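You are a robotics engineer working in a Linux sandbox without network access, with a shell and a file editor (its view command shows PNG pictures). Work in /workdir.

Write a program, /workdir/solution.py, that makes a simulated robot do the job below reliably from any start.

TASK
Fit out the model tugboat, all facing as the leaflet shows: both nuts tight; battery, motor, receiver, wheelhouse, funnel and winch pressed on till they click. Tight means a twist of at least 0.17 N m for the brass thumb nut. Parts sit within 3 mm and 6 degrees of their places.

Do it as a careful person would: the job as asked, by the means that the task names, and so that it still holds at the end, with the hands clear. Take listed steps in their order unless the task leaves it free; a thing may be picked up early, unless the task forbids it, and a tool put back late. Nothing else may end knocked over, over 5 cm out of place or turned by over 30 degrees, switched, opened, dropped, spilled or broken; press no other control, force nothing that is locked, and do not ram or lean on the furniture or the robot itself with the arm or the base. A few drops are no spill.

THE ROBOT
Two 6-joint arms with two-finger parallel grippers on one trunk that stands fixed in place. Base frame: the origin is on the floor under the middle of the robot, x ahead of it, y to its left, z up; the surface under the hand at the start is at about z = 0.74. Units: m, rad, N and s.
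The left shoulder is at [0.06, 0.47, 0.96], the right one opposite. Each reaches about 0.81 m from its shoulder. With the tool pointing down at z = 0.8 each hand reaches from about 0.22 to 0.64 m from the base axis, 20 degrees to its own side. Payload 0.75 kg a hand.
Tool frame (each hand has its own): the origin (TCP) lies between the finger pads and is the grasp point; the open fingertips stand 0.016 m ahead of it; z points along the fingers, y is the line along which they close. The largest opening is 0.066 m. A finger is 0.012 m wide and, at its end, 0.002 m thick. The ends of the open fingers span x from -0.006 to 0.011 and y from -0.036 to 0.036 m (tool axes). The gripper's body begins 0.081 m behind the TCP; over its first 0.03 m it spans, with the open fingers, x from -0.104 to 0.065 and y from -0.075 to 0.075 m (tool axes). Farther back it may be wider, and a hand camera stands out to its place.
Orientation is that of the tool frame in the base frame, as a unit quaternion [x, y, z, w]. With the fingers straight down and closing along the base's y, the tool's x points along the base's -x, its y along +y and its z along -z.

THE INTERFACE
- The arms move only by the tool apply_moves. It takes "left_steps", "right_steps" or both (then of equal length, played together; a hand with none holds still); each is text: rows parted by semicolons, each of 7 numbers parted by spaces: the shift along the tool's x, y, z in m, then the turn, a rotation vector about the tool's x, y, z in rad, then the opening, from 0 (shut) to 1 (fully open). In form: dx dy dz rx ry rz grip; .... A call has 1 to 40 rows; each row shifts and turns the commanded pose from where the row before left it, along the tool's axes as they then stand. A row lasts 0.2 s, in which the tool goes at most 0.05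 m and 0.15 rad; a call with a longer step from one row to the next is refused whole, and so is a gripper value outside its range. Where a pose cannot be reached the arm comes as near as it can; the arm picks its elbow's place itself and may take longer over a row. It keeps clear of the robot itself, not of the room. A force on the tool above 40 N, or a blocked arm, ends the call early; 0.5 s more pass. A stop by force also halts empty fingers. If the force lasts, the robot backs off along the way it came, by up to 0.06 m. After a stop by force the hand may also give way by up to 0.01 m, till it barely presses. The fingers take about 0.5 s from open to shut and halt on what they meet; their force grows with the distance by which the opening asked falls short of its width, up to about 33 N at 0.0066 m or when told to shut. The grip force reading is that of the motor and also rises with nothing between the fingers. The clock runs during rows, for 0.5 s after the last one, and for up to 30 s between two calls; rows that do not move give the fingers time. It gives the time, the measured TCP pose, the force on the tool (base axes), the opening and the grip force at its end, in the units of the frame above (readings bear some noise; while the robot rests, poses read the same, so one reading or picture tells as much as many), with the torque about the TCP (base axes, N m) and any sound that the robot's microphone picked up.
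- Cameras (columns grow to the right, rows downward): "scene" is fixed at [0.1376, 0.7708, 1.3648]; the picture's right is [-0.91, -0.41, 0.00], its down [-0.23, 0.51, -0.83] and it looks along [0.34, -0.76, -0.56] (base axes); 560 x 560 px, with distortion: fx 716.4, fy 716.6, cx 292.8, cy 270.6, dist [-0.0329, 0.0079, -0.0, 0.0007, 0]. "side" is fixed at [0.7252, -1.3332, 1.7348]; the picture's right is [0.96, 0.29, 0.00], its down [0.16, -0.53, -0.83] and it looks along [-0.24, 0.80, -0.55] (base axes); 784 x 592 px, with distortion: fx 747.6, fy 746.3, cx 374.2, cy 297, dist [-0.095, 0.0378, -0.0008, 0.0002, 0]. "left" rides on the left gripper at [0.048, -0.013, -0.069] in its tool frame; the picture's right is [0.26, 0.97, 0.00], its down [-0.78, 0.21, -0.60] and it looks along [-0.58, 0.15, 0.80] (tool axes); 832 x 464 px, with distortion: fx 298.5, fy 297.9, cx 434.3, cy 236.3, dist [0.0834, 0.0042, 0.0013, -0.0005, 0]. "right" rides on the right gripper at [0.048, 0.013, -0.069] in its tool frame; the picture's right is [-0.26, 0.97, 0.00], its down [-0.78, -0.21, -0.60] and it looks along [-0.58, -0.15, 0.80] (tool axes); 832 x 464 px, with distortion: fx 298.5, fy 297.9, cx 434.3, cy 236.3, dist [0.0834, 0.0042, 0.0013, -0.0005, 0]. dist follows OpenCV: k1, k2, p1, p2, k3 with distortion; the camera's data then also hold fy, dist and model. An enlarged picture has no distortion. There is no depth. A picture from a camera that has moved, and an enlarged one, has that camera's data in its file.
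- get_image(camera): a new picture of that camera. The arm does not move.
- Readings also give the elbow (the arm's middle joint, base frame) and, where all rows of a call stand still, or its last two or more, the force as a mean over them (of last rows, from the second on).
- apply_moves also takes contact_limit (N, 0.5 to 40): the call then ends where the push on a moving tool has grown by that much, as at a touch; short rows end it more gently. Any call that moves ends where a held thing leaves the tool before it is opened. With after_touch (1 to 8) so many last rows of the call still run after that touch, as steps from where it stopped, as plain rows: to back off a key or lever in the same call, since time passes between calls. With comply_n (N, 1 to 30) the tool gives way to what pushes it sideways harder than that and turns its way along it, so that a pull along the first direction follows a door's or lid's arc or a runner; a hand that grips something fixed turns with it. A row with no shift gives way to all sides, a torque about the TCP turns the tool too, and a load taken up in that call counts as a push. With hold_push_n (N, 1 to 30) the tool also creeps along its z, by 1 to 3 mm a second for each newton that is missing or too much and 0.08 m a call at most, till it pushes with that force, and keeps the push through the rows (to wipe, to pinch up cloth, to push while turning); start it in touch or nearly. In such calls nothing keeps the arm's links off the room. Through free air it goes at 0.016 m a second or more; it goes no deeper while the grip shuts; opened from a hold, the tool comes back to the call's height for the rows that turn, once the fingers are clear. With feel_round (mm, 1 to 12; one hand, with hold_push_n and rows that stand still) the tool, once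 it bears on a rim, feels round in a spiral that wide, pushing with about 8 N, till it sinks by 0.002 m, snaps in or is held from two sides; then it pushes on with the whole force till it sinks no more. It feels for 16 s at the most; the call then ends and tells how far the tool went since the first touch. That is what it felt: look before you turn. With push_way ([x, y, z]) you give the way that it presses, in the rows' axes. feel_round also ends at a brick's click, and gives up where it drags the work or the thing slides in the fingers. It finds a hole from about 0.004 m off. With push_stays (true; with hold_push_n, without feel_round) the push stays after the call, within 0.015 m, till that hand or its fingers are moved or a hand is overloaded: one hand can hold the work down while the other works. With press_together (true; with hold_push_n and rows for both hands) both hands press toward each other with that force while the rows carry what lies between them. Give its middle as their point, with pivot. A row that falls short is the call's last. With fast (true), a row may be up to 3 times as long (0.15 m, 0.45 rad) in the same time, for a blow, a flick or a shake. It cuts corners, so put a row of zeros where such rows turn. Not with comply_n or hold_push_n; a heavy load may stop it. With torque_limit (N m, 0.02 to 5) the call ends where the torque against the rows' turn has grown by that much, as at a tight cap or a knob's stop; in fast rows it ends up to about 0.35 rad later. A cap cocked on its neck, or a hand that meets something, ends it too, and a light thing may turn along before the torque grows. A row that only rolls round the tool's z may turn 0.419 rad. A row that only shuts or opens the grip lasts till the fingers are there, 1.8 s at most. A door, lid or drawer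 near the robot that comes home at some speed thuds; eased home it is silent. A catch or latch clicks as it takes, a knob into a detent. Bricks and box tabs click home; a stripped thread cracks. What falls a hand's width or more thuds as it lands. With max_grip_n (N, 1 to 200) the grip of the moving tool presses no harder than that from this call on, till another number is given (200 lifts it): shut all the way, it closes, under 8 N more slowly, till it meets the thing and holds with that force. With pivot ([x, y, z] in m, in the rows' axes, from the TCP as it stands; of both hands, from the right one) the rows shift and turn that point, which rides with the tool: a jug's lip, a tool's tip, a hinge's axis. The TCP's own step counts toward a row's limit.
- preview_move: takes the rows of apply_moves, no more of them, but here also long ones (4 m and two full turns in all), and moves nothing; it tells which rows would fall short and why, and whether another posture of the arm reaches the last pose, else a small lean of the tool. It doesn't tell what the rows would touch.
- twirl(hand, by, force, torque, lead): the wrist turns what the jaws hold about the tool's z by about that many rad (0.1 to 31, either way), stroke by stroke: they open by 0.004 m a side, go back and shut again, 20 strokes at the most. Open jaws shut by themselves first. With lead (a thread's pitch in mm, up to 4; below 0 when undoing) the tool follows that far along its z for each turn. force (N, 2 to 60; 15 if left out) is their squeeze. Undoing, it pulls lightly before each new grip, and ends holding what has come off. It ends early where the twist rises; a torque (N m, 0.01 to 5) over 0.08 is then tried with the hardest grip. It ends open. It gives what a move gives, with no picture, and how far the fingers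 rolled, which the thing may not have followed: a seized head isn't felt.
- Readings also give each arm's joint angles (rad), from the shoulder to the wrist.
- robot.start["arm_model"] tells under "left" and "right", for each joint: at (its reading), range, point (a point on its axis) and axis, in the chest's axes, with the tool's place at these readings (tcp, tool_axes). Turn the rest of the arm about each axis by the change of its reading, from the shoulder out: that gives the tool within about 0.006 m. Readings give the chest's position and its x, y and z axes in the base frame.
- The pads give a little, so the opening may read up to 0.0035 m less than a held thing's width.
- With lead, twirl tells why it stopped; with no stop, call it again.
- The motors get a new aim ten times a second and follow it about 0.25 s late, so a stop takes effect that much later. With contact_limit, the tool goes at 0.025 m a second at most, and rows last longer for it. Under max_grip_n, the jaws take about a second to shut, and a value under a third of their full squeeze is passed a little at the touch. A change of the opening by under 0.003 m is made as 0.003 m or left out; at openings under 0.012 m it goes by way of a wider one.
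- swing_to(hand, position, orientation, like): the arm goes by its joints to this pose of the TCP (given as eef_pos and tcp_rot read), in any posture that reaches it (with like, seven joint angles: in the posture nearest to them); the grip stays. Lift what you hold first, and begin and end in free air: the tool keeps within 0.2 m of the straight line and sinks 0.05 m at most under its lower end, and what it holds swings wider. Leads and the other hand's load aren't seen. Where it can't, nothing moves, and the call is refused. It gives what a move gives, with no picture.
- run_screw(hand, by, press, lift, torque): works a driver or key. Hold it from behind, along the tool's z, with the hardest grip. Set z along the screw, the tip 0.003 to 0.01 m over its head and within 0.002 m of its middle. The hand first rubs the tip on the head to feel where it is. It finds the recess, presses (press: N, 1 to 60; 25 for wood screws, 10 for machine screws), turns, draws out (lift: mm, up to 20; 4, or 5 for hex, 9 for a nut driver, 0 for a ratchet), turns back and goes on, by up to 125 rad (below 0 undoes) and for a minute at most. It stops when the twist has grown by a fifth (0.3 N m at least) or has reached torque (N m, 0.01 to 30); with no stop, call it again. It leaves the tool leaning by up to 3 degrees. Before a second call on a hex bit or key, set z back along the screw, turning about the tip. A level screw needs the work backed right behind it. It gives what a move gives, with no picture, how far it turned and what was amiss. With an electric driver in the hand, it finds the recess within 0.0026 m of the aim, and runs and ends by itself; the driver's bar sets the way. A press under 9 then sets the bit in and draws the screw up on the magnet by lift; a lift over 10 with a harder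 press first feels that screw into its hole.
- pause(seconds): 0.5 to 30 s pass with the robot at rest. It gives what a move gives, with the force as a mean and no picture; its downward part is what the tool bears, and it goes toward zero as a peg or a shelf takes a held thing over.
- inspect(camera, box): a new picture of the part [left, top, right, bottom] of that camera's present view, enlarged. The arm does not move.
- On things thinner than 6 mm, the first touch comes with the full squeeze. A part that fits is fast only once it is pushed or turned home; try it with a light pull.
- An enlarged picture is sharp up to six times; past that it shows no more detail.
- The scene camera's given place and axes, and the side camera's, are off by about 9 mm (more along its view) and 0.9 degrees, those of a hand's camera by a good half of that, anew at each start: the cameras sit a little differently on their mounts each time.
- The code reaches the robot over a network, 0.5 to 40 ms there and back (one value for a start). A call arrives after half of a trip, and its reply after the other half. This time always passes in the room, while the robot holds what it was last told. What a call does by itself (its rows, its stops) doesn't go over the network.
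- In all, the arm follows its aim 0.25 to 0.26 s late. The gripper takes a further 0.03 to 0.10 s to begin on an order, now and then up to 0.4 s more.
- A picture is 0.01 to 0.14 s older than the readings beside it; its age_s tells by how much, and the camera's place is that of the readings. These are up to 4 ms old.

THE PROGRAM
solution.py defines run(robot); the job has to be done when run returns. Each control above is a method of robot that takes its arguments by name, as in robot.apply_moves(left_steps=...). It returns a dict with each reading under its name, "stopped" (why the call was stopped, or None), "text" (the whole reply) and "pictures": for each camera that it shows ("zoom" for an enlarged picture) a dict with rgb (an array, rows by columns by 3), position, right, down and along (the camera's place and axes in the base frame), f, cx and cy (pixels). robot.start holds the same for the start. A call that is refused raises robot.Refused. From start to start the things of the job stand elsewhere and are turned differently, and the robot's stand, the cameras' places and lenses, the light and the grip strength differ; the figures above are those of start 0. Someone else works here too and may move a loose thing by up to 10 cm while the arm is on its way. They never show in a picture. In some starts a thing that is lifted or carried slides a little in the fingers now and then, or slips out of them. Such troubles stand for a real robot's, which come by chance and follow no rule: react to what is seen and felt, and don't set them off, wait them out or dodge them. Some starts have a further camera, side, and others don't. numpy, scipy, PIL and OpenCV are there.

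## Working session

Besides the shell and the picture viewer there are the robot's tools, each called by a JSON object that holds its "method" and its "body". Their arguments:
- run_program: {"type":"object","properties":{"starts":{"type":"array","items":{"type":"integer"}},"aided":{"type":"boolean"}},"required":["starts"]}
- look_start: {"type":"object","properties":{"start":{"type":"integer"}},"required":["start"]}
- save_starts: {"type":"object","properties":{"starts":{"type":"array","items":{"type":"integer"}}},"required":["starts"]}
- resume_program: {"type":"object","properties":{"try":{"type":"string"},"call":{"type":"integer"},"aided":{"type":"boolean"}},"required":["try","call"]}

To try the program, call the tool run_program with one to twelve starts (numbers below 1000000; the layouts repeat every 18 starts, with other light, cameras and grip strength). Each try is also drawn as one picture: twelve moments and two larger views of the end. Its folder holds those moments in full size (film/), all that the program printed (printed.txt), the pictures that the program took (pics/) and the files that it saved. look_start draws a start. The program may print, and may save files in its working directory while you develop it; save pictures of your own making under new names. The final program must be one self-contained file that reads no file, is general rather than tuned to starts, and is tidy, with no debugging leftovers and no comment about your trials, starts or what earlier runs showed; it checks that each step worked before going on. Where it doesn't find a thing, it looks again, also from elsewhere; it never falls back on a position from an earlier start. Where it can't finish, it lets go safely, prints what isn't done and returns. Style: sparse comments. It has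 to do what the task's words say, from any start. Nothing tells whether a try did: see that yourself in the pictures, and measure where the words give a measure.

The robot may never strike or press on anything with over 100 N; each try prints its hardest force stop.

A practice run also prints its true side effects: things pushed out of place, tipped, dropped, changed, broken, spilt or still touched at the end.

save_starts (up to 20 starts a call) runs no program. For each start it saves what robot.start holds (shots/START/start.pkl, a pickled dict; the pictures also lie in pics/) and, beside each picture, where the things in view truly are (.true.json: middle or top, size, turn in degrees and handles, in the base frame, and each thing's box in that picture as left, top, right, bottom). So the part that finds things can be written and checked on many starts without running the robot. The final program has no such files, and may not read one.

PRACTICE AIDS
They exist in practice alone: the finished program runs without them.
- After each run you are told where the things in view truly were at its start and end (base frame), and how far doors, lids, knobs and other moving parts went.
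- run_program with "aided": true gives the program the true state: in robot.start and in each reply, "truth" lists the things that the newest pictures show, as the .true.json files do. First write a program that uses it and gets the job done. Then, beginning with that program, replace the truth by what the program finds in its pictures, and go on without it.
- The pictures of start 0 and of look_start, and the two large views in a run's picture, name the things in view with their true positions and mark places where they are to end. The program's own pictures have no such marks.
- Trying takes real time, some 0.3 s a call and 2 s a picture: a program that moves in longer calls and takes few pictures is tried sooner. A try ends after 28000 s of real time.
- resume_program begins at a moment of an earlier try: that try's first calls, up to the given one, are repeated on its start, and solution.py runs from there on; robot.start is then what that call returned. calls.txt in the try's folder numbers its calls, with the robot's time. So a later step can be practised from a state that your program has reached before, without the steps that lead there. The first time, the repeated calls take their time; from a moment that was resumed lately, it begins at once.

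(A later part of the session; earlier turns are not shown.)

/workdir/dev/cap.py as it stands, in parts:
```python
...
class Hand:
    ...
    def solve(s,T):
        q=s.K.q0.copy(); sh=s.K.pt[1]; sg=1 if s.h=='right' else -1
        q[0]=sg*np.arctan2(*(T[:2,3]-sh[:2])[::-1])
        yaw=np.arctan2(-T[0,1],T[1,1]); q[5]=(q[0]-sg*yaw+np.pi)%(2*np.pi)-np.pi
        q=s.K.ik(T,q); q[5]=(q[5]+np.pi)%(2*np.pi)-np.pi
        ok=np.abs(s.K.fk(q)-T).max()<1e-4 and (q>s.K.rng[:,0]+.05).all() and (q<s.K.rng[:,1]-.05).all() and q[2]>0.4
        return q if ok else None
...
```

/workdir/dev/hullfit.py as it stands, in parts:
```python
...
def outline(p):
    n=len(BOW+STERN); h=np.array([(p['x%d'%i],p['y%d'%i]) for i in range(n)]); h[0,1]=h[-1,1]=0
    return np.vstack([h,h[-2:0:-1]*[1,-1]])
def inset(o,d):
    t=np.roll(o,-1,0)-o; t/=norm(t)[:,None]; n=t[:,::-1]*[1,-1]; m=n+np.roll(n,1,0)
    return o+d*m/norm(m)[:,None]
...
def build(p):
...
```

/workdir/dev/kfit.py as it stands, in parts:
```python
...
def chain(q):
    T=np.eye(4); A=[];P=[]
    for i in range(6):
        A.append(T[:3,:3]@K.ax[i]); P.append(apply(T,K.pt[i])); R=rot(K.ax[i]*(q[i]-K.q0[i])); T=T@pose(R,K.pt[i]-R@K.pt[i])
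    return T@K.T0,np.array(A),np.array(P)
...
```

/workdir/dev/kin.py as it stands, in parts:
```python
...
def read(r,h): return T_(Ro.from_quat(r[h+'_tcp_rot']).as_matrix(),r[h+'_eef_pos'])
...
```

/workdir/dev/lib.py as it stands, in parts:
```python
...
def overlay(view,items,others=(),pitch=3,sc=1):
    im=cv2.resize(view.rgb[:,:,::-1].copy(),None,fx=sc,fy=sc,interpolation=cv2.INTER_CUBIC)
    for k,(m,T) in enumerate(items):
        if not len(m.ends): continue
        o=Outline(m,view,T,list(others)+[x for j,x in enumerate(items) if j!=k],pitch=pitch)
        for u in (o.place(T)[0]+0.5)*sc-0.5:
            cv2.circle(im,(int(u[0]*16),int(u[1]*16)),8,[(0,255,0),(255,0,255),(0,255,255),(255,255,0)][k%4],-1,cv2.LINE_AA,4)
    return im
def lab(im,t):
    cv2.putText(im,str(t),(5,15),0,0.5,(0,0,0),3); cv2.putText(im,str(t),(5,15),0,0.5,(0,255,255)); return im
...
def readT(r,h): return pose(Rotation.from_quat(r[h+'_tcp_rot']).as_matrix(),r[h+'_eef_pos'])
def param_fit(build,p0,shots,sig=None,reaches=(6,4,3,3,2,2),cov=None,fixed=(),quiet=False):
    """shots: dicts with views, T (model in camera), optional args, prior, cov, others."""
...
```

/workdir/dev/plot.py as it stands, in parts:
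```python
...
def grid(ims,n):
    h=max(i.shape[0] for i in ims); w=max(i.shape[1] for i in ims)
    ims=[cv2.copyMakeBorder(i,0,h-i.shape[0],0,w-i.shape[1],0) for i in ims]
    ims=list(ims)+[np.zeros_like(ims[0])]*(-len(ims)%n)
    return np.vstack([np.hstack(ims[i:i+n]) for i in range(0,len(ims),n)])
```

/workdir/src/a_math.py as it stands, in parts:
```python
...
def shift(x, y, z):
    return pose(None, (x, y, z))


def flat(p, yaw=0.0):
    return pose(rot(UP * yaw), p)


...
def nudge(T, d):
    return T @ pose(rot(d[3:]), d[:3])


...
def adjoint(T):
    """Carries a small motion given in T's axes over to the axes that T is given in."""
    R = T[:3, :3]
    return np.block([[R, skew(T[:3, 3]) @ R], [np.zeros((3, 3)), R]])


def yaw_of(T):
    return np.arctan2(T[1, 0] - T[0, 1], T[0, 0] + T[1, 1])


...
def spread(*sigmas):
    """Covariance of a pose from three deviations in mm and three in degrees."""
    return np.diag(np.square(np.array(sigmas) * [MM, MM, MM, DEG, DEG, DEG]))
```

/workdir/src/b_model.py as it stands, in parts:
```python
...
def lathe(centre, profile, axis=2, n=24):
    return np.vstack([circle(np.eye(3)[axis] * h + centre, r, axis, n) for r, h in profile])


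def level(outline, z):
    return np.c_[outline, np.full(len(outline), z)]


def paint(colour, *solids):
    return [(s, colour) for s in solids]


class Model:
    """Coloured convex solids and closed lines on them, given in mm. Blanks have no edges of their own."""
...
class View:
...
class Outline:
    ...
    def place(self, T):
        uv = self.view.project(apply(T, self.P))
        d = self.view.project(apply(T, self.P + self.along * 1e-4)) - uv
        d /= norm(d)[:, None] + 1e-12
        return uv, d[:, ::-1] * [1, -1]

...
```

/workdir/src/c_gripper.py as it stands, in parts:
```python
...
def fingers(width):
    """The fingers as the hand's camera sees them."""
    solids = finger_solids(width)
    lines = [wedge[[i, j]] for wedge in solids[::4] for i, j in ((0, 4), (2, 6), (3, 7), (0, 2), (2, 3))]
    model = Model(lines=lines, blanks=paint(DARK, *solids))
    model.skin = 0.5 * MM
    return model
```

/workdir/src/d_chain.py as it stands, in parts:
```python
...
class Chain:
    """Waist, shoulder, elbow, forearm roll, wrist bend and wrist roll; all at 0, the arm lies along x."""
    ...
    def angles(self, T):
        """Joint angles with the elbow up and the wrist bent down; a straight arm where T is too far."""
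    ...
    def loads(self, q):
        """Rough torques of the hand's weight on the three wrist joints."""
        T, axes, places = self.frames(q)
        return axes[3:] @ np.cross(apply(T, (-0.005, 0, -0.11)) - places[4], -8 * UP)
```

View /workdir/v/a.png

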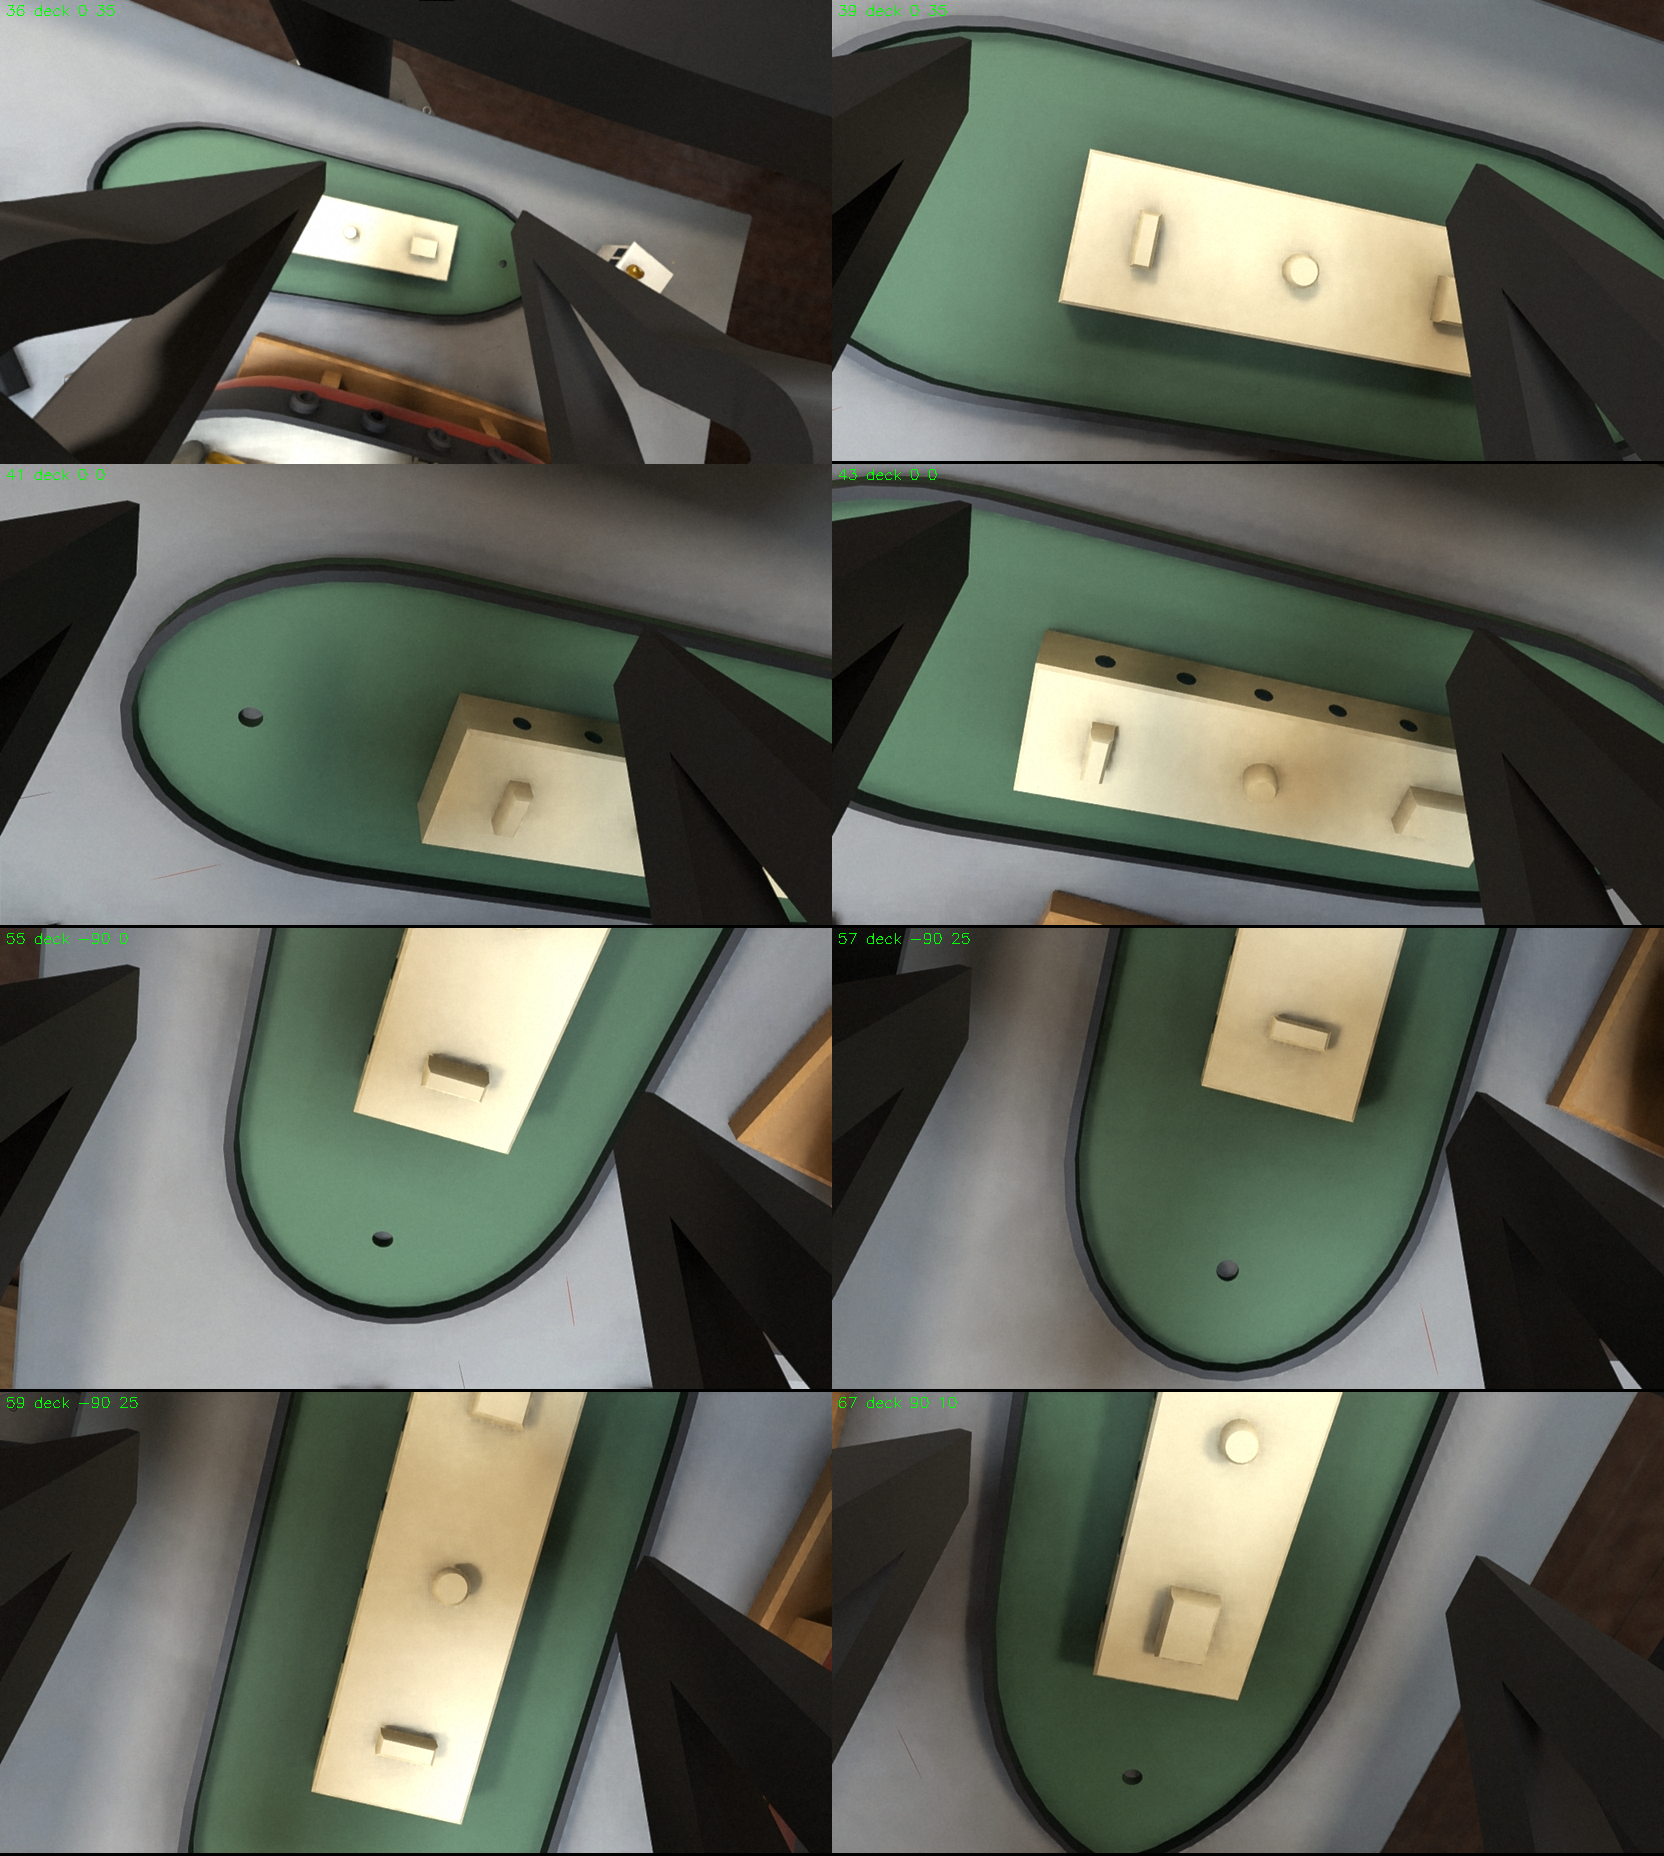

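```bash
cd /workdir && cat > src/e_calib.py <<'E'


class Calibration:
    """Joint offsets, wrist play and camera mount of one arm: where its hand truly is."""

    PRIOR = np.r_[[0.04] * 6, [0.004] * 3, [5 * MM] * 3, [0.4 * DEG] * 3]

    def __init__(self, chain, mount):
        self.chain, self.nominal = chain, mount
        self.x = np.zeros(15)
        self.cov = np.diag(self.PRIOR ** 2)

    @property
    def mount(self):
        return nudge(self.nominal, self.x[9:])

    def lean(self, q):
        return np.tanh(self.chain.loads(q) / 0.03)

    def error(self, q):
        return self.x[:6] + np.r_[0, 0, 0, self.x[6:9] * self.lean(q)]

    def tool(self, q):
        return self.chain.tool(q + self.error(q))

    def reading_for(self, T):
        q = self.chain.angles(T)
        return q - self.error(q - self.x[:6])

    def slopes(self, q):
        """The camera's motion in its own axes for a change of each parameter."""
        J = adjoint(inv(self.mount)) @ self.chain.slopes(q + self.error(q))
        return np.c_[J, J[:, 3:] * self.lean(q), np.eye(6)]


SHAKE = spread(0.3, 0.3, 0.3, 0.08, 0.08, 0.08)
PLANAR = [0, 1, 5]


class Sighting:
    """A fitted pose, in the camera's axes, of a thing on the table or (place None) of the fingers."""

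    def __init__(self, calibration, q, place, found):
        self.calibration, self.q, self.place, self.T = calibration, q, place, found.T
        A = adjoint(inv(found.T))
        self.weight = np.linalg.solve(np.eye(6) + found.info @ A @ SHAKE @ A.T, found.info)


class Place:
    """Where a thing lay for as long as nothing touched it."""

    def __init__(self, T):
        self.T, self.cov = T, spread(60, 60, 2, 0.3, 0.3, 20)


def adjust(calibrations, sightings):
    """Fits the arms' calibrations and the things' places to all sightings together."""
    places = list(dict.fromkeys(s.place for s in sightings if s.place))
    at = {c: 15 * i + np.arange(15) for i, c in enumerate(calibrations)}
    at.update({p: 15 * len(calibrations) + 3 * i + np.arange(3) for i, p in enumerate(places)})
    n = 15 * len(calibrations) + 3 * len(places)
    for step in range(5):
        A, b = np.eye(n) * 1.0, np.zeros(n)
        for c in calibrations:
            A[at[c], at[c]] = c.PRIOR ** -2
            b[at[c]] = -c.x / c.PRIOR ** 2
        for s in sightings:
            c = s.calibration
            if s.place:
                due = inv(c.tool(s.q) @ c.mount) @ s.place.T
                J = np.c_[-adjoint(inv(due)) @ c.slopes(s.q), np.eye(6)[:, PLANAR]]
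                index = np.r_[at[c], at[s.place]]
            else:
                due = inv(c.mount)
                J, index = -adjoint(c.mount), at[c][9:]
            r = gap(due, s.T)
            s.misfit = r @ s.weight @ r
            W = s.weight / (1 + s.misfit / 16) if step > 1 else s.weight
            A[np.ix_(index, index)] += J.T @ W @ J
            b[index] += J.T @ W @ r
        cov = np.linalg.inv(A)
        d = cov @ b
        for c in calibrations:
            c.x, c.cov = c.x + d[at[c]], cov[np.ix_(at[c], at[c])]
        for p in places:
            p.T = p.T @ flat(np.r_[d[at[p]][:2], 0], d[at[p]][2])
            p.cov = spread(0, 0, 0.5, 0.05, 0.05, 0)
            p.cov[np.ix_(PLANAR, PLANAR)] = cov[np.ix_(at[p], at[p])]
E
cat > dev/deckfit.py <<'E'
from lib import *
import hullfit as HF
from hullfit import inset,outline
S=1.0335; DZ=-3.2
def rescale(p):
    q={}
    for k,v in p.items():
        if k in('fx','fy'): q[k]=v
        elif k in('rim','floor','posth','stud','bh','lh','sh','kh','mh','ph','tz0','tz1'): q[k]=v*S+DZ
        else: q[k]=v*S
    q.update(pl0=-132,pl1=130,plw=58,plh=8,post=125.0,stud=96.0)
    return q
d0=dict(plate=3,rim=7,rt=3,hole=125,holer=3.4,hx0=-75,hx1=68,hw=22,hh=23,hb=.7,top=29,
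        ax=-52,al=8.8,aw=6.8,bx=0,br=4.9,cx=48,cl=2.8,cw=8.8,kc=.8,g0=-55,g1=53,gz=14,gr=3)
def dbuild(p):
    g=type('P',(),p); o=outline(p); i=inset(o,g.rt)
    key=lambda x,l,w:HF.key(x,l,w,g.hh,g.top,g.kc)
    S=paint(CREAM,box(g.hx0,g.hx1,-g.hw,g.hw,g.plate-1,g.hh,g.hb),key(g.ax,g.al,g.aw),key(g.cx,g.cl,g.cw),lathe((g.bx,0,0),[(g.br,g.hh),(g.br,g.top-g.kc),(g.br-g.kc,g.top)]))
    for x in np.linspace(g.g0,g.g1,5): S+=paint(DARK,*[lathe((x,0,g.gz),[(g.gr,s*(g.hw-1)),(g.gr,s*(g.hw+.4))],axis=1,n=12) for s in(-1,1)])
    S+=paint(BLACK,*[lathe((s*g.hole,0,0),[(g.holer,g.plate-.2),(g.holer,g.plate+.02)]) for s in(-1,1)])
    L=[level(o,g.rim),level(i,g.rim),level(i,g.plate),level(o,0)]
    B=paint(GREEN,np.vstack([level(o,0),level(o,g.plate)]))
    for k in range(len(o)):
        ix=[k-1,k]; B+=paint(BLACK,np.vstack([level(x[ix],z) for x in(o,i) for z in(g.plate,g.rim)]))
    return S,L,B
if __name__=='__main__':
    log=pickle.load(open('runs/005_start8/log.pkl','rb')); p,Ts,X=pickle.load(open('v/hull3.pkl','rb')); F=fingers(.066)
    st=pickle.load(open('shots/8/start.pkl','rb')); ch=Chain(st['arm_model']['left'],st['chest position'])
    cal=Calibration(ch,inv(readT(st,'left'))@View(st['pictures']['left']).given)
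    V=lambda i:[View(log[i]['pic']),View(log[i+1]['pic'])]; Q=lambda i:ch.angles(readT(log[i]['r'],'left'))
    p=rescale(p); m=Model(*HF.build(p)); H=Place(flat((0.476,0.194,0.74),-97*DEG)); sg=[]
    f=fit(F,V(0),X,spread(4,4,4,.4,.4,.4),reaches=(6,3)); sg.append(Sighting(cal,None,None,f))
    shots=[]
    for i,T in Ts.items():
        T=T.copy(); T[:3,3]*=S; T=T@shift(0,0,-DZ*MM)
        f=fit(m,V(i),T,spread(3,3,3,1,1,1),[(F,X)],reaches=(4,3)); sg.append(Sighting(cal,Q(i),H,f)); shots.append(dict(views=V(i),i=i))
    for k in range(3): adjust([cal],sg)
    print(np.round(cal.x*1000,1),np.round([s.misfit for s in sg],1),H.T[:3,3],yaw_of(H.T)/DEG); print(np.round(np.sqrt(np.diag(cal.cov))*1000,1))
    X=inv(cal.mount); cam=lambda i:cal.tool(Q(i))@cal.mount
    for s in shots: s['T']=inv(cam(s['i']))@H.T; s['prior']=s['T']; s['others']=[(F,X)]
    sig=dict(fx=.03,fy=.03,pl0=8,pl1=8,plw=4,plh=3,t0=5,t1=5,tz0=5,tz1=5,sy=3,sx=3)
    p=param_fit(HF.build,p,shots,sig=sig,fixed=('stud',),reaches=(16,10,6,4,3,2),cov=spread(.4,.4,.4,.1,.1,.1))
    d={**d0,**{k:v for k,v in p.items() if k[0] in'xy'}}; m=Model(*dbuild(d)); D=Place(flat((0.314,0.1226,0.74),-88*DEG))
    ds=[dict(views=V(i),i=i,others=[(F,X)]) for i in range(34,70,2)]
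    for rnd in range(2):
        for s in ds: s['T']=s['prior']=inv(cam(s['i']))@D.T
        d=param_fit(dbuild,d,ds,sig={k:4 for k in('hx0','hx1','ax','bx','cx','g0','g1','hh','gz')},fixed=('hole',),reaches=(24,20,16,10,6,4,3,2) if rnd==0 else (6,4,3,2),cov=spread(.6,.6,.6,.15,.15,.15))
        m=Model(*dbuild(d))
        sg2=[Sighting(cal,Q(s['i']),D,fit(m,s['views'],s['T'],spread(3,3,3,1,1,1),[(F,X)],reaches=(4,3))) for s in ds]
        adjust([cal],sg+sg2); print(np.round(cal.x*1000,1),np.round([s.misfit for s in sg+sg2],1),D.T[:3,3],yaw_of(D.T)/DEG)
    pickle.dump((p,d,cal.x),open('v/boat.pkl','wb'))
    cv2.imwrite('v/a.png',grid([lab(overlay(s['views'][1],[(m,s['T'])],[(F,X)],pitch=5),s['i']) for s in ds if s['i'] in(38,40,42,66)]+[lab(overlay(s['views'][0],[(Model(*HF.build(p)),s['T'])],[(F,X)],pitch=5),s['i']) for s in shots if s['i'] in(4,12)],2))
E
time python3 dev/deckfit.py
```

```text
[  0.    3.1  -5.  -45.2  33.  -33.2  -0.5   0.    0.2   3.   -3.1  -5.2 -17.1   8.5  -3.5] [7.8 1.3 1.5 3.6 4.1 2.  3.7 3.1 2.2 1.  2.6 1.2 2.2 2.2 1.3 2.  2.1 4.2] [0.46660714 0.18490996 0.74      ] -98.18252211766695
[40.   1.3  2.   0.6  1.2  2.7  0.5  0.7  3.9  0.2  0.2  0.3  0.6  1.6  1.9]
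support 0.578 rim=81.85, wall=3.33, floor=37.92, post=125.24, postr=7.01, posth=81.88, studr=2.95, studc=0.99, bx=-37.04, bl=28.51, bw=15.48, bh=41.64, bt=2.88, barm=14.34, lx=-28.00, ly=34.08, ll=22.49, lw=7.50, lh=42.61, larm=11.34, sx=95.30, sy=20.10, sl=11.99, sw=6.46, sh=45.56, sarm=6.06, kx=-91.15, kl=2.85, kw=8.86, kh=43.57, kc=0.88, mx=37.10, ml=8.87, mw=4.85, mh=43.50, px=-19.02, py=6.02, pr=1.87, ph=45.27, pc=0.96, fx=0.95, fy=0.92, f0=-0.20, t0=72.79, t1=115.23(0.5), tz0=50.01, tz1=38.27(0.3), tr=2.69, pl0=-133.08, pl1=128.13, plw=58.05, plh=9.20, x0=-168.20, y0=0.00(1.5), x1=-165.67(0.3), y1=6.35(0.5), x2=-158.45(0.4), y2=16.50(0.4), x3=-146.84(0.5), y3=27.75(0.4), x4=-133.03(0.4), y4=37.46, x5=-115.57(0.4), y5=46.00, x6=-98.27(0.5), y6=51.46, x7=-75.35(0.5), y7=55.20, x8=-52.37(1.0), y8=56.08, x9=86.67(0.8), y9=56.12, x10=103.11(0.5), y10=54.73, x11=122.22(0.6), y11=48.99(0.3), x12=137.12(0.7), y12=40.25(0.5), x13=148.21(0.4), y13=29.91(0.5), x14=156.82(0.3), y14=15.40(0.6), x15=159.41, y15=0.00(1.5)
support 0.179 plate=3.79, rim=10.10, rt=0.04, holer=3.51(0.5), hx0=-67.30, hx1=76.42, hw=25.75, hh=22.80, hb=-0.00, top=29.66(0.3), ax=-54.11(0.4), al=8.65(0.3), aw=3.37, bx=2.97(0.5), br=6.19(0.4), cx=52.99, cl=0.66, cw=8.63(0.5), kc=0.09, g0=-56.24(0.8), g1=52.72(0.9), gz=13.93(0.8), gr=2.66(0.6), x0=-168.13(1.2), y0=0.00(1.5), x1=-164.04(0.8), y1=5.45(1.3), x2=-158.25(0.6), y2=16.76(0.8), x3=-147.78(0.9), y3=28.32(0.8), x4=-133.26(1.2), y4=38.33(0.8), x5=-116.93(0.8), y5=48.60(0.4), x6=-98.77(0.5), y6=56.02, x7=-75.90(1.2), y7=58.10(0.3), x8=-53.64(0.5), y8=63.05, x9=87.84(0.5), y9=63.86, x10=102.93(1.3), y10=54.35(0.9), x11=120.92(1.3), y11=46.66(0.8), x12=135.17(1.3), y12=37.04(0.8), x13=147.46(0.7), y13=29.18(0.6), x14=156.34(0.6), y14=14.35(1.0), x15=159.71(0.6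), y15=0.00(1.5)
[  0.    2.7  -4.4 -45.1  33.3 -33.7  -0.8  -0.1   0.5   2.9  -3.2  -5.1 -17.2   8.   -3.6] [7.5 1.7 2.3 3.3 4.5 2.5 4.2 2.8 1.9 1.  3.6 1.5 2.6 2.3 1.7 1.7 1.7 3.7 4.6 0.8 0.4 6.6 4.4 5.4 3.4 3.2 3.1 1.7 0.4 2.  1.5 3.5 4.7 2.  1.5 2.6] [0.31357161 0.12284347 0.74      ] -88.0464295498392
support 0.202 plate=3.93, rim=10.20, rt=0.03, holer=3.59(0.6), hx0=-67.30, hx1=76.41, hw=26.06, hh=22.82, hb=-0.00, top=29.94(0.3), ax=-54.66(0.4), al=8.16(0.4), aw=3.25, bx=2.97(0.5), br=6.78(0.3), cx=52.99, cl=0.65, cw=8.55(0.5), kc=0.19, g0=-56.28(0.7), g1=52.60(0.8), gz=15.00(0.7), gr=2.37(0.5), x0=-167.97(1.0), y0=0.00(1.5), x1=-163.43(0.7), y1=5.14(1.1), x2=-158.35(0.5), y2=16.60(0.8), x3=-148.32(0.6), y3=28.75(0.5), x4=-133.25(1.3), y4=38.35(0.8), x5=-117.10(0.8), y5=48.52(0.4), x6=-97.69(0.7), y6=56.52, x7=-75.34(0.8), y7=61.25, x8=-53.22(0.9), y8=62.99, x9=89.44(0.4), y9=63.71, x10=103.03(1.3), y10=54.51(0.9), x11=119.43(1.2), y11=43.51(0.6), x12=135.19(1.1), y12=36.94(0.6), x13=147.03(0.7), y13=29.30(0.6), x14=156.70(0.6), y14=13.57(1.0), x15=161.16(0.5), y15=0.00(1.5)
[  0.    2.9  -4.5 -45.   33.4 -33.9  -0.9  -0.2   0.2   3.   -3.1  -5.2 -17.4   7.9  -3.6] [7.8 1.8 2.3 2.8 4.3 2.4 4.3 3.  2.  1.  3.9 1.7 2.6 2.6 2.  1.9 1.8 3.6 5.4 1.3 1.6 8.4 5.9 4.1 2.  4.9 2.9 1.1 0.6 0.9 1.4 6.3 1.9 4.9 1.6 1.6] [0.3135154  0.12289727 0.74      ] -88.08517809783588
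real	0m16.704s
user	0m20.644s
sys	0m1.089s
```

View /workdir/v/a.png

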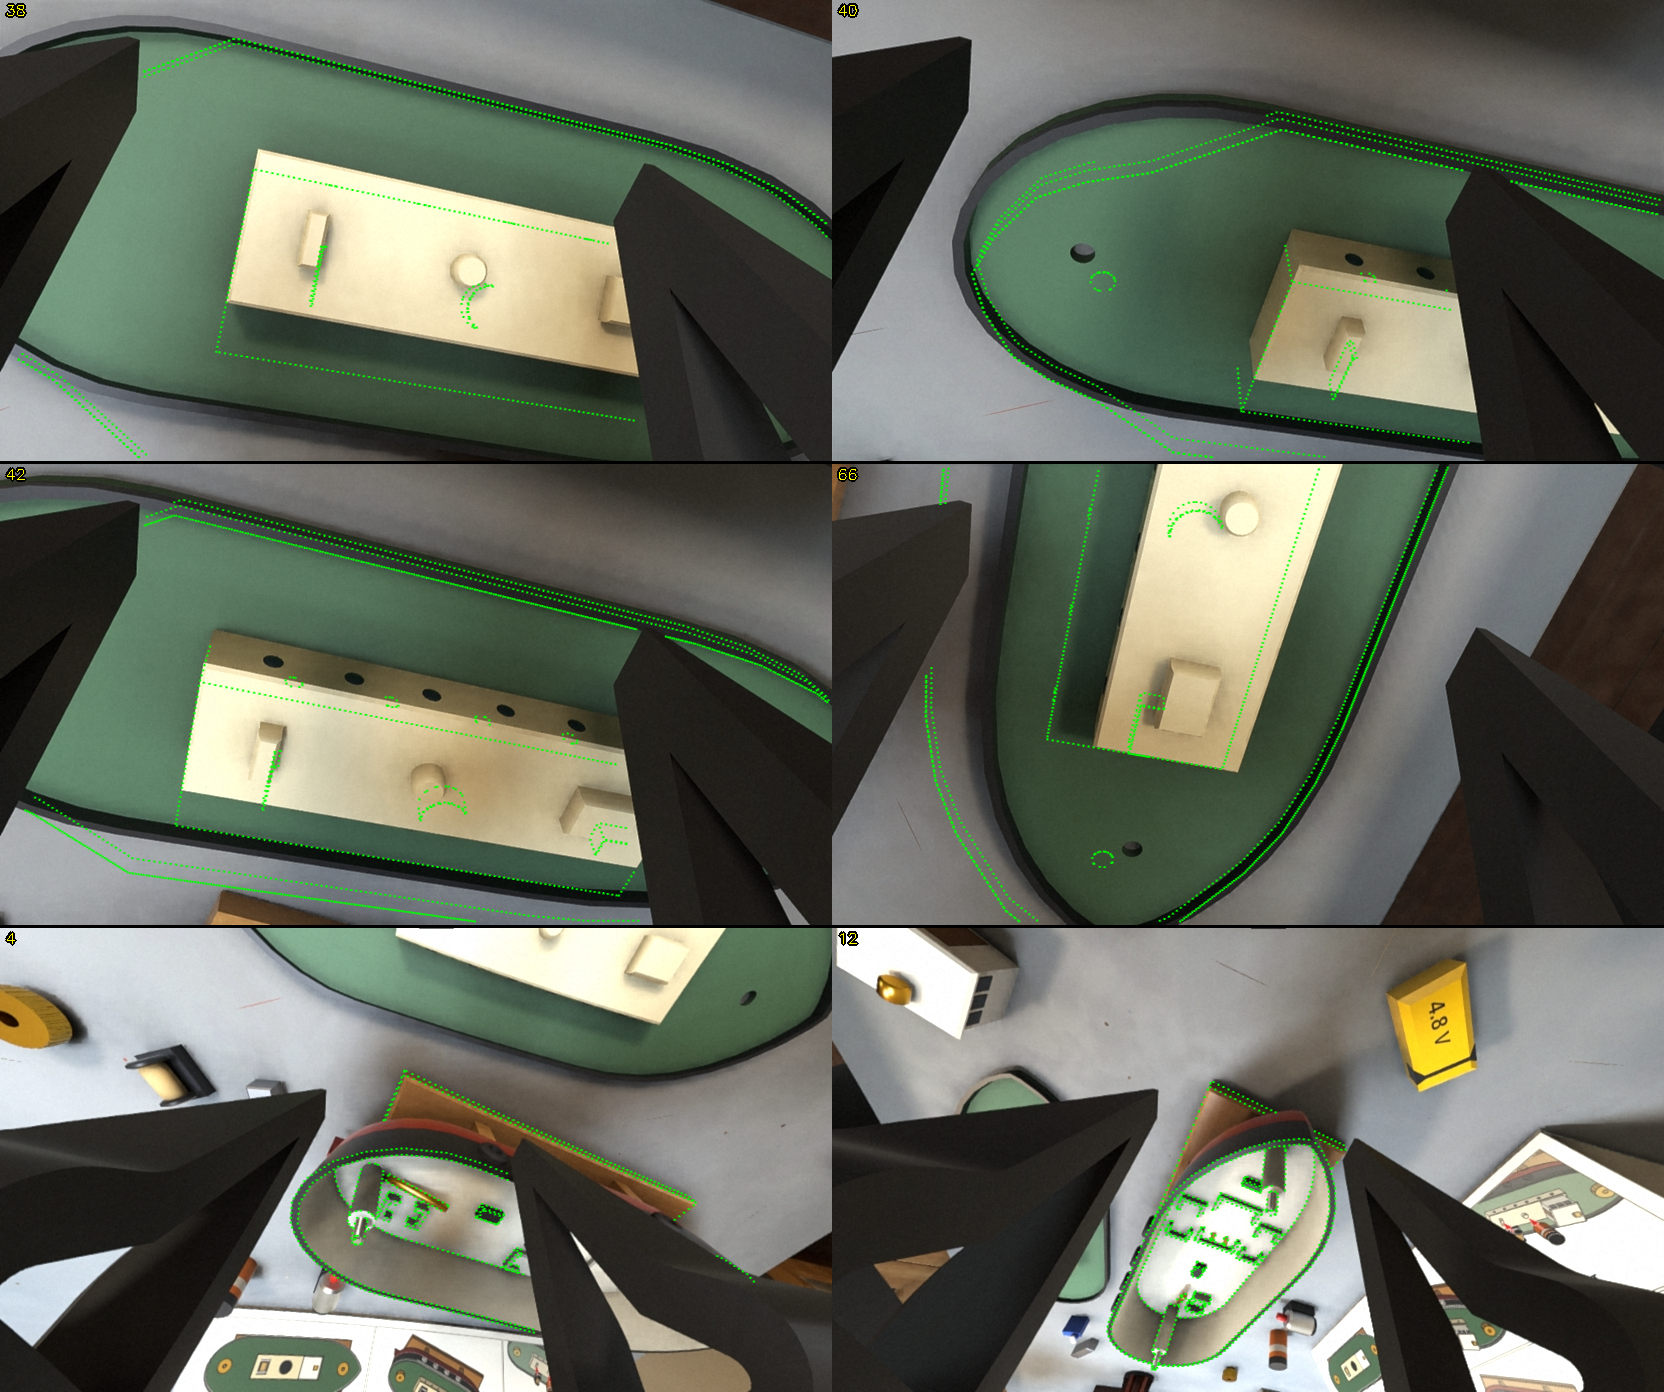

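```bash
cd /workdir && sed -i 's/\[0.4 \* DEG\] \* 3\]/[0.6 * DEG] * 3]/' src/e_calib.py && python3 - <<'E'
s=open('dev/deckfit.py').read()
s=s.replace("D=Place(flat((0.314,0.1226,0.74),-88*DEG))","D=Place(H.T@inv(flat((0.476,0.198,0.74),-97*DEG))@flat((0.314,0.127,0.74),-88*DEG))")
s=s.replace("for rnd in range(2):\n        for s in ds","""for k in range(3):
        adjust([cal],sg+[Sighting(cal,Q(s['i']),D,fit(m,s['views'][:1],inv(cam(s['i']))@D.T,spread(3,3,.5,.1,.1,1),[(F,X)],reaches=(12,6,4))) for s in ds])
    for rnd in range(2):
        for s in ds""").replace("reaches=(24,20,16,10,6,4,3,2)","reaches=(16,12,10,6,4,3,2)").replace("spread(4,4,4,.4,.4,.4)","spread(4,4,4,.6,.6,.6)")
open('dev/deckfit.py','w').write(s)
E
time python3 dev/deckfit.py
```

```text
[  0.    3.1  -5.  -45.3  33.  -32.7  -0.5   0.    0.2   2.9  -3.1  -5.2 -17.1   8.8  -3.9] [7.7 1.3 1.5 3.5 4.1 2.1 3.8 3.  2.1 1.  2.6 1.2 2.3 2.3 1.2 2.1 2.1 4.2] [0.466597   0.18491226 0.74      ] -98.18367775102821
[40.   1.3  2.   0.6  1.2  2.8  0.5  0.7  3.9  0.2  0.2  0.3  0.6  1.6  1.9]
support 0.577 rim=81.86, wall=3.33, floor=37.93, post=125.23, postr=7.01, posth=81.89, studr=2.96, studc=0.99, bx=-37.03, bl=28.51, bw=15.48, bh=41.65, bt=2.88, barm=14.34, lx=-28.00, ly=34.08, ll=22.49, lw=7.50, lh=42.62, larm=11.34, sx=95.30, sy=20.10, sl=11.99, sw=6.46, sh=45.57, sarm=6.05, kx=-91.14, kl=2.85, kw=8.86, kh=43.55, kc=0.88, mx=37.10, ml=8.87, mw=4.85, mh=43.51, px=-19.01, py=6.02, pr=1.87, ph=45.32, pc=0.92, fx=0.95, fy=0.92, f0=-0.20, t0=72.79, t1=115.50(0.4), tz0=50.03, tz1=38.15(0.3), tr=2.69, pl0=-133.06, pl1=128.12, plw=58.04, plh=9.20, x0=-168.17, y0=0.00(1.5), x1=-165.67(0.3), y1=6.34(0.5), x2=-158.44(0.4), y2=16.50(0.4), x3=-146.86(0.4), y3=27.73(0.4), x4=-133.02(0.4), y4=37.46, x5=-115.56(0.4),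 y5=46.00, x6=-98.27(0.5), y6=51.46, x7=-75.35(0.5), y7=55.20, x8=-52.35(0.9), y8=56.08, x9=86.66(0.8), y9=56.12, x10=103.11(0.5), y10=54.73, x11=122.29(0.6), y11=48.96(0.3), x12=137.20(0.7), y12=40.19(0.5), x13=148.19(0.4), y13=29.92(0.5), x14=156.80(0.3), y14=15.43(0.6), x15=159.41, y15=0.00(1.5)
support 0.618 plate=2.11, rim=7.87, rt=2.94, holer=3.20, hx0=-75.52, hx1=69.40, hw=22.22, hh=20.11, hb=-0.01, top=28.30, ax=-51.19, al=9.37, aw=6.24, bx=3.05, br=4.31, cx=49.41, cl=2.57, cw=7.69, kc=0.03, g0=-58.32(0.3), g1=52.29(0.3), gz=13.65, gr=2.71, x0=-169.44, y0=0.00(1.5), x1=-166.83(0.4), y1=6.51(0.7), x2=-159.43(0.6), y2=16.87(0.6), x3=-147.82(0.6), y3=28.19(0.5), x4=-133.92(0.6), y4=38.01(0.3), x5=-116.51(0.6), y5=46.63, x6=-99.06(0.6), y6=52.19, x7=-75.95(0.6), y7=55.99, x8=-52.60(1.1), y8=56.85, x9=87.06(0.9), y9=56.92, x10=103.28(0.6), y10=55.66, x11=122.59(0.6), y11=50.05(0.3), x12=138.07(0.6), y12=41.16(0.4), x13=149.26(0.4), y13=30.74(0.5), x14=158.21(0.3), y14=15.83(0.6), x15=160.92, y15=0.00(1.5)
[ -0.    2.2  -2.5 -44.9  31.7 -33.5  -0.2   0.2   1.5   2.9  -3.2  -5.3 -16.1   8.5  -3.8] [11.2  3.6  2.8  4.5  5.2  2.5  3.8  7.9  7.   2.9  2.   0.4  1.   1.5  2.3  2.4  2.3  4.2  2.7  1.1  2.1  7.7  5.9  7.4  2.9  3.2  2.6  3.2  4.   1.9  6.1  4.   3.5  2.6  4.1  8.5] [0.30415564 0.11526924 0.74      ] -88.31427571229489
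support 0.623 plate=1.97, rim=7.74, rt=2.95, holer=3.18, hx0=-75.41, hx1=69.63, hw=22.24, hh=19.98, hb=-0.01, top=28.14, ax=-51.06, al=9.38, aw=6.22, bx=3.19, br=4.28, cx=49.66, cl=2.59, cw=7.54, kc=0.03, g0=-58.28, g1=52.47, gz=13.52, gr=2.68, x0=-169.44, y0=0.00(1.5), x1=-166.87(0.5), y1=6.37(0.7), x2=-159.62(0.6), y2=16.60(0.6), x3=-148.01(0.6), y3=28.01(0.5), x4=-134.19(0.6), y4=37.86(0.3), x5=-116.78(0.6), y5=46.54, x6=-99.23(0.6), y6=52.18, x7=-76.06(0.6), y7=56.02, x8=-52.79(1.1), y8=56.90, x9=87.38(0.9), y9=56.98, x10=103.33(0.6), y10=55.74, x11=122.57(0.6), y11=50.24, x12=138.20(0.6), y12=41.33(0.4), x13=149.51(0.4), y13=30.85(0.5), x14=158.58(0.3), y14=15.85(0.6), x15=161.22, y15=0.00(1.5)
[  0.    2.2  -2.4 -44.9  31.6 -33.5  -0.2   0.2   1.5   2.9  -3.2  -5.3 -16.1   8.5  -3.8] [12.   3.6  2.8  4.5  5.1  2.4  3.6  8.   7.2  3.1  2.   0.5  1.2  1.5  2.2  2.1  2.1  4.3  2.6  1.1  2.4  9.2  6.4  7.5  3.3  3.9  3.1  2.9  3.9  2.   5.7  3.9  4.4  2.6  4.4  9.5] [0.30416707 0.11539764 0.74      ] -88.31257650911238
real	0m15.964s
user	0m21.089s
sys	0m0.678s
```

View /workdir/v/a.png

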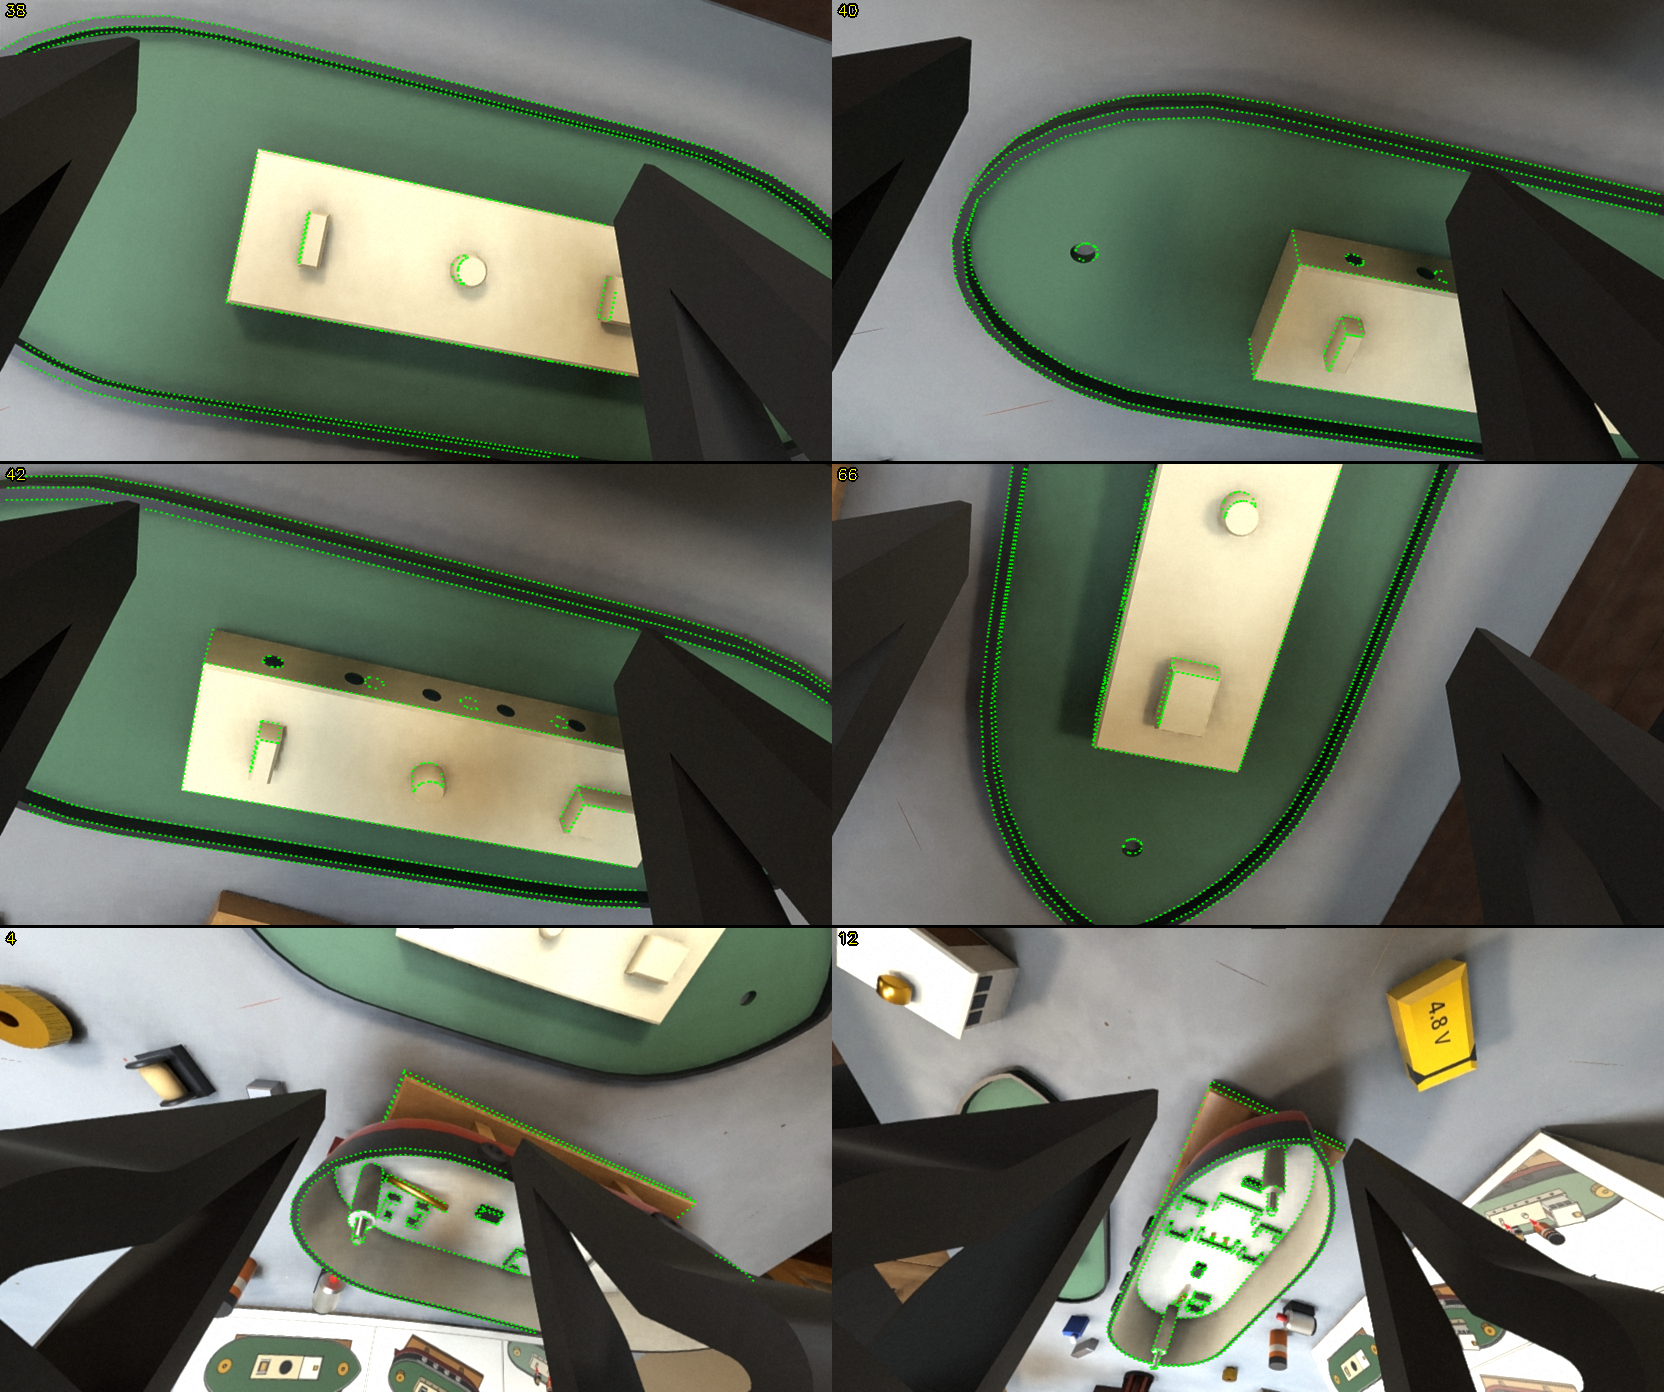

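```bash
cd /workdir && python3 - <<'E'
import sys; sys.path.insert(0,'dev')
from lib import *
ims=[]
for k in range(18):
    d=pickle.load(open(f'shots/{k}/start.pkl','rb'))
    ims.append(lab(cv2.resize(d['pictures']['left' if k%2==0 else 'right']['rgb'][:,:,::-1].copy(),None,fx=.62,fy=.62,interpolation=cv2.INTER_AREA),k))
cv2.imwrite('v/a.png',grid(ims,3))
E
```

```text
(no output)
```

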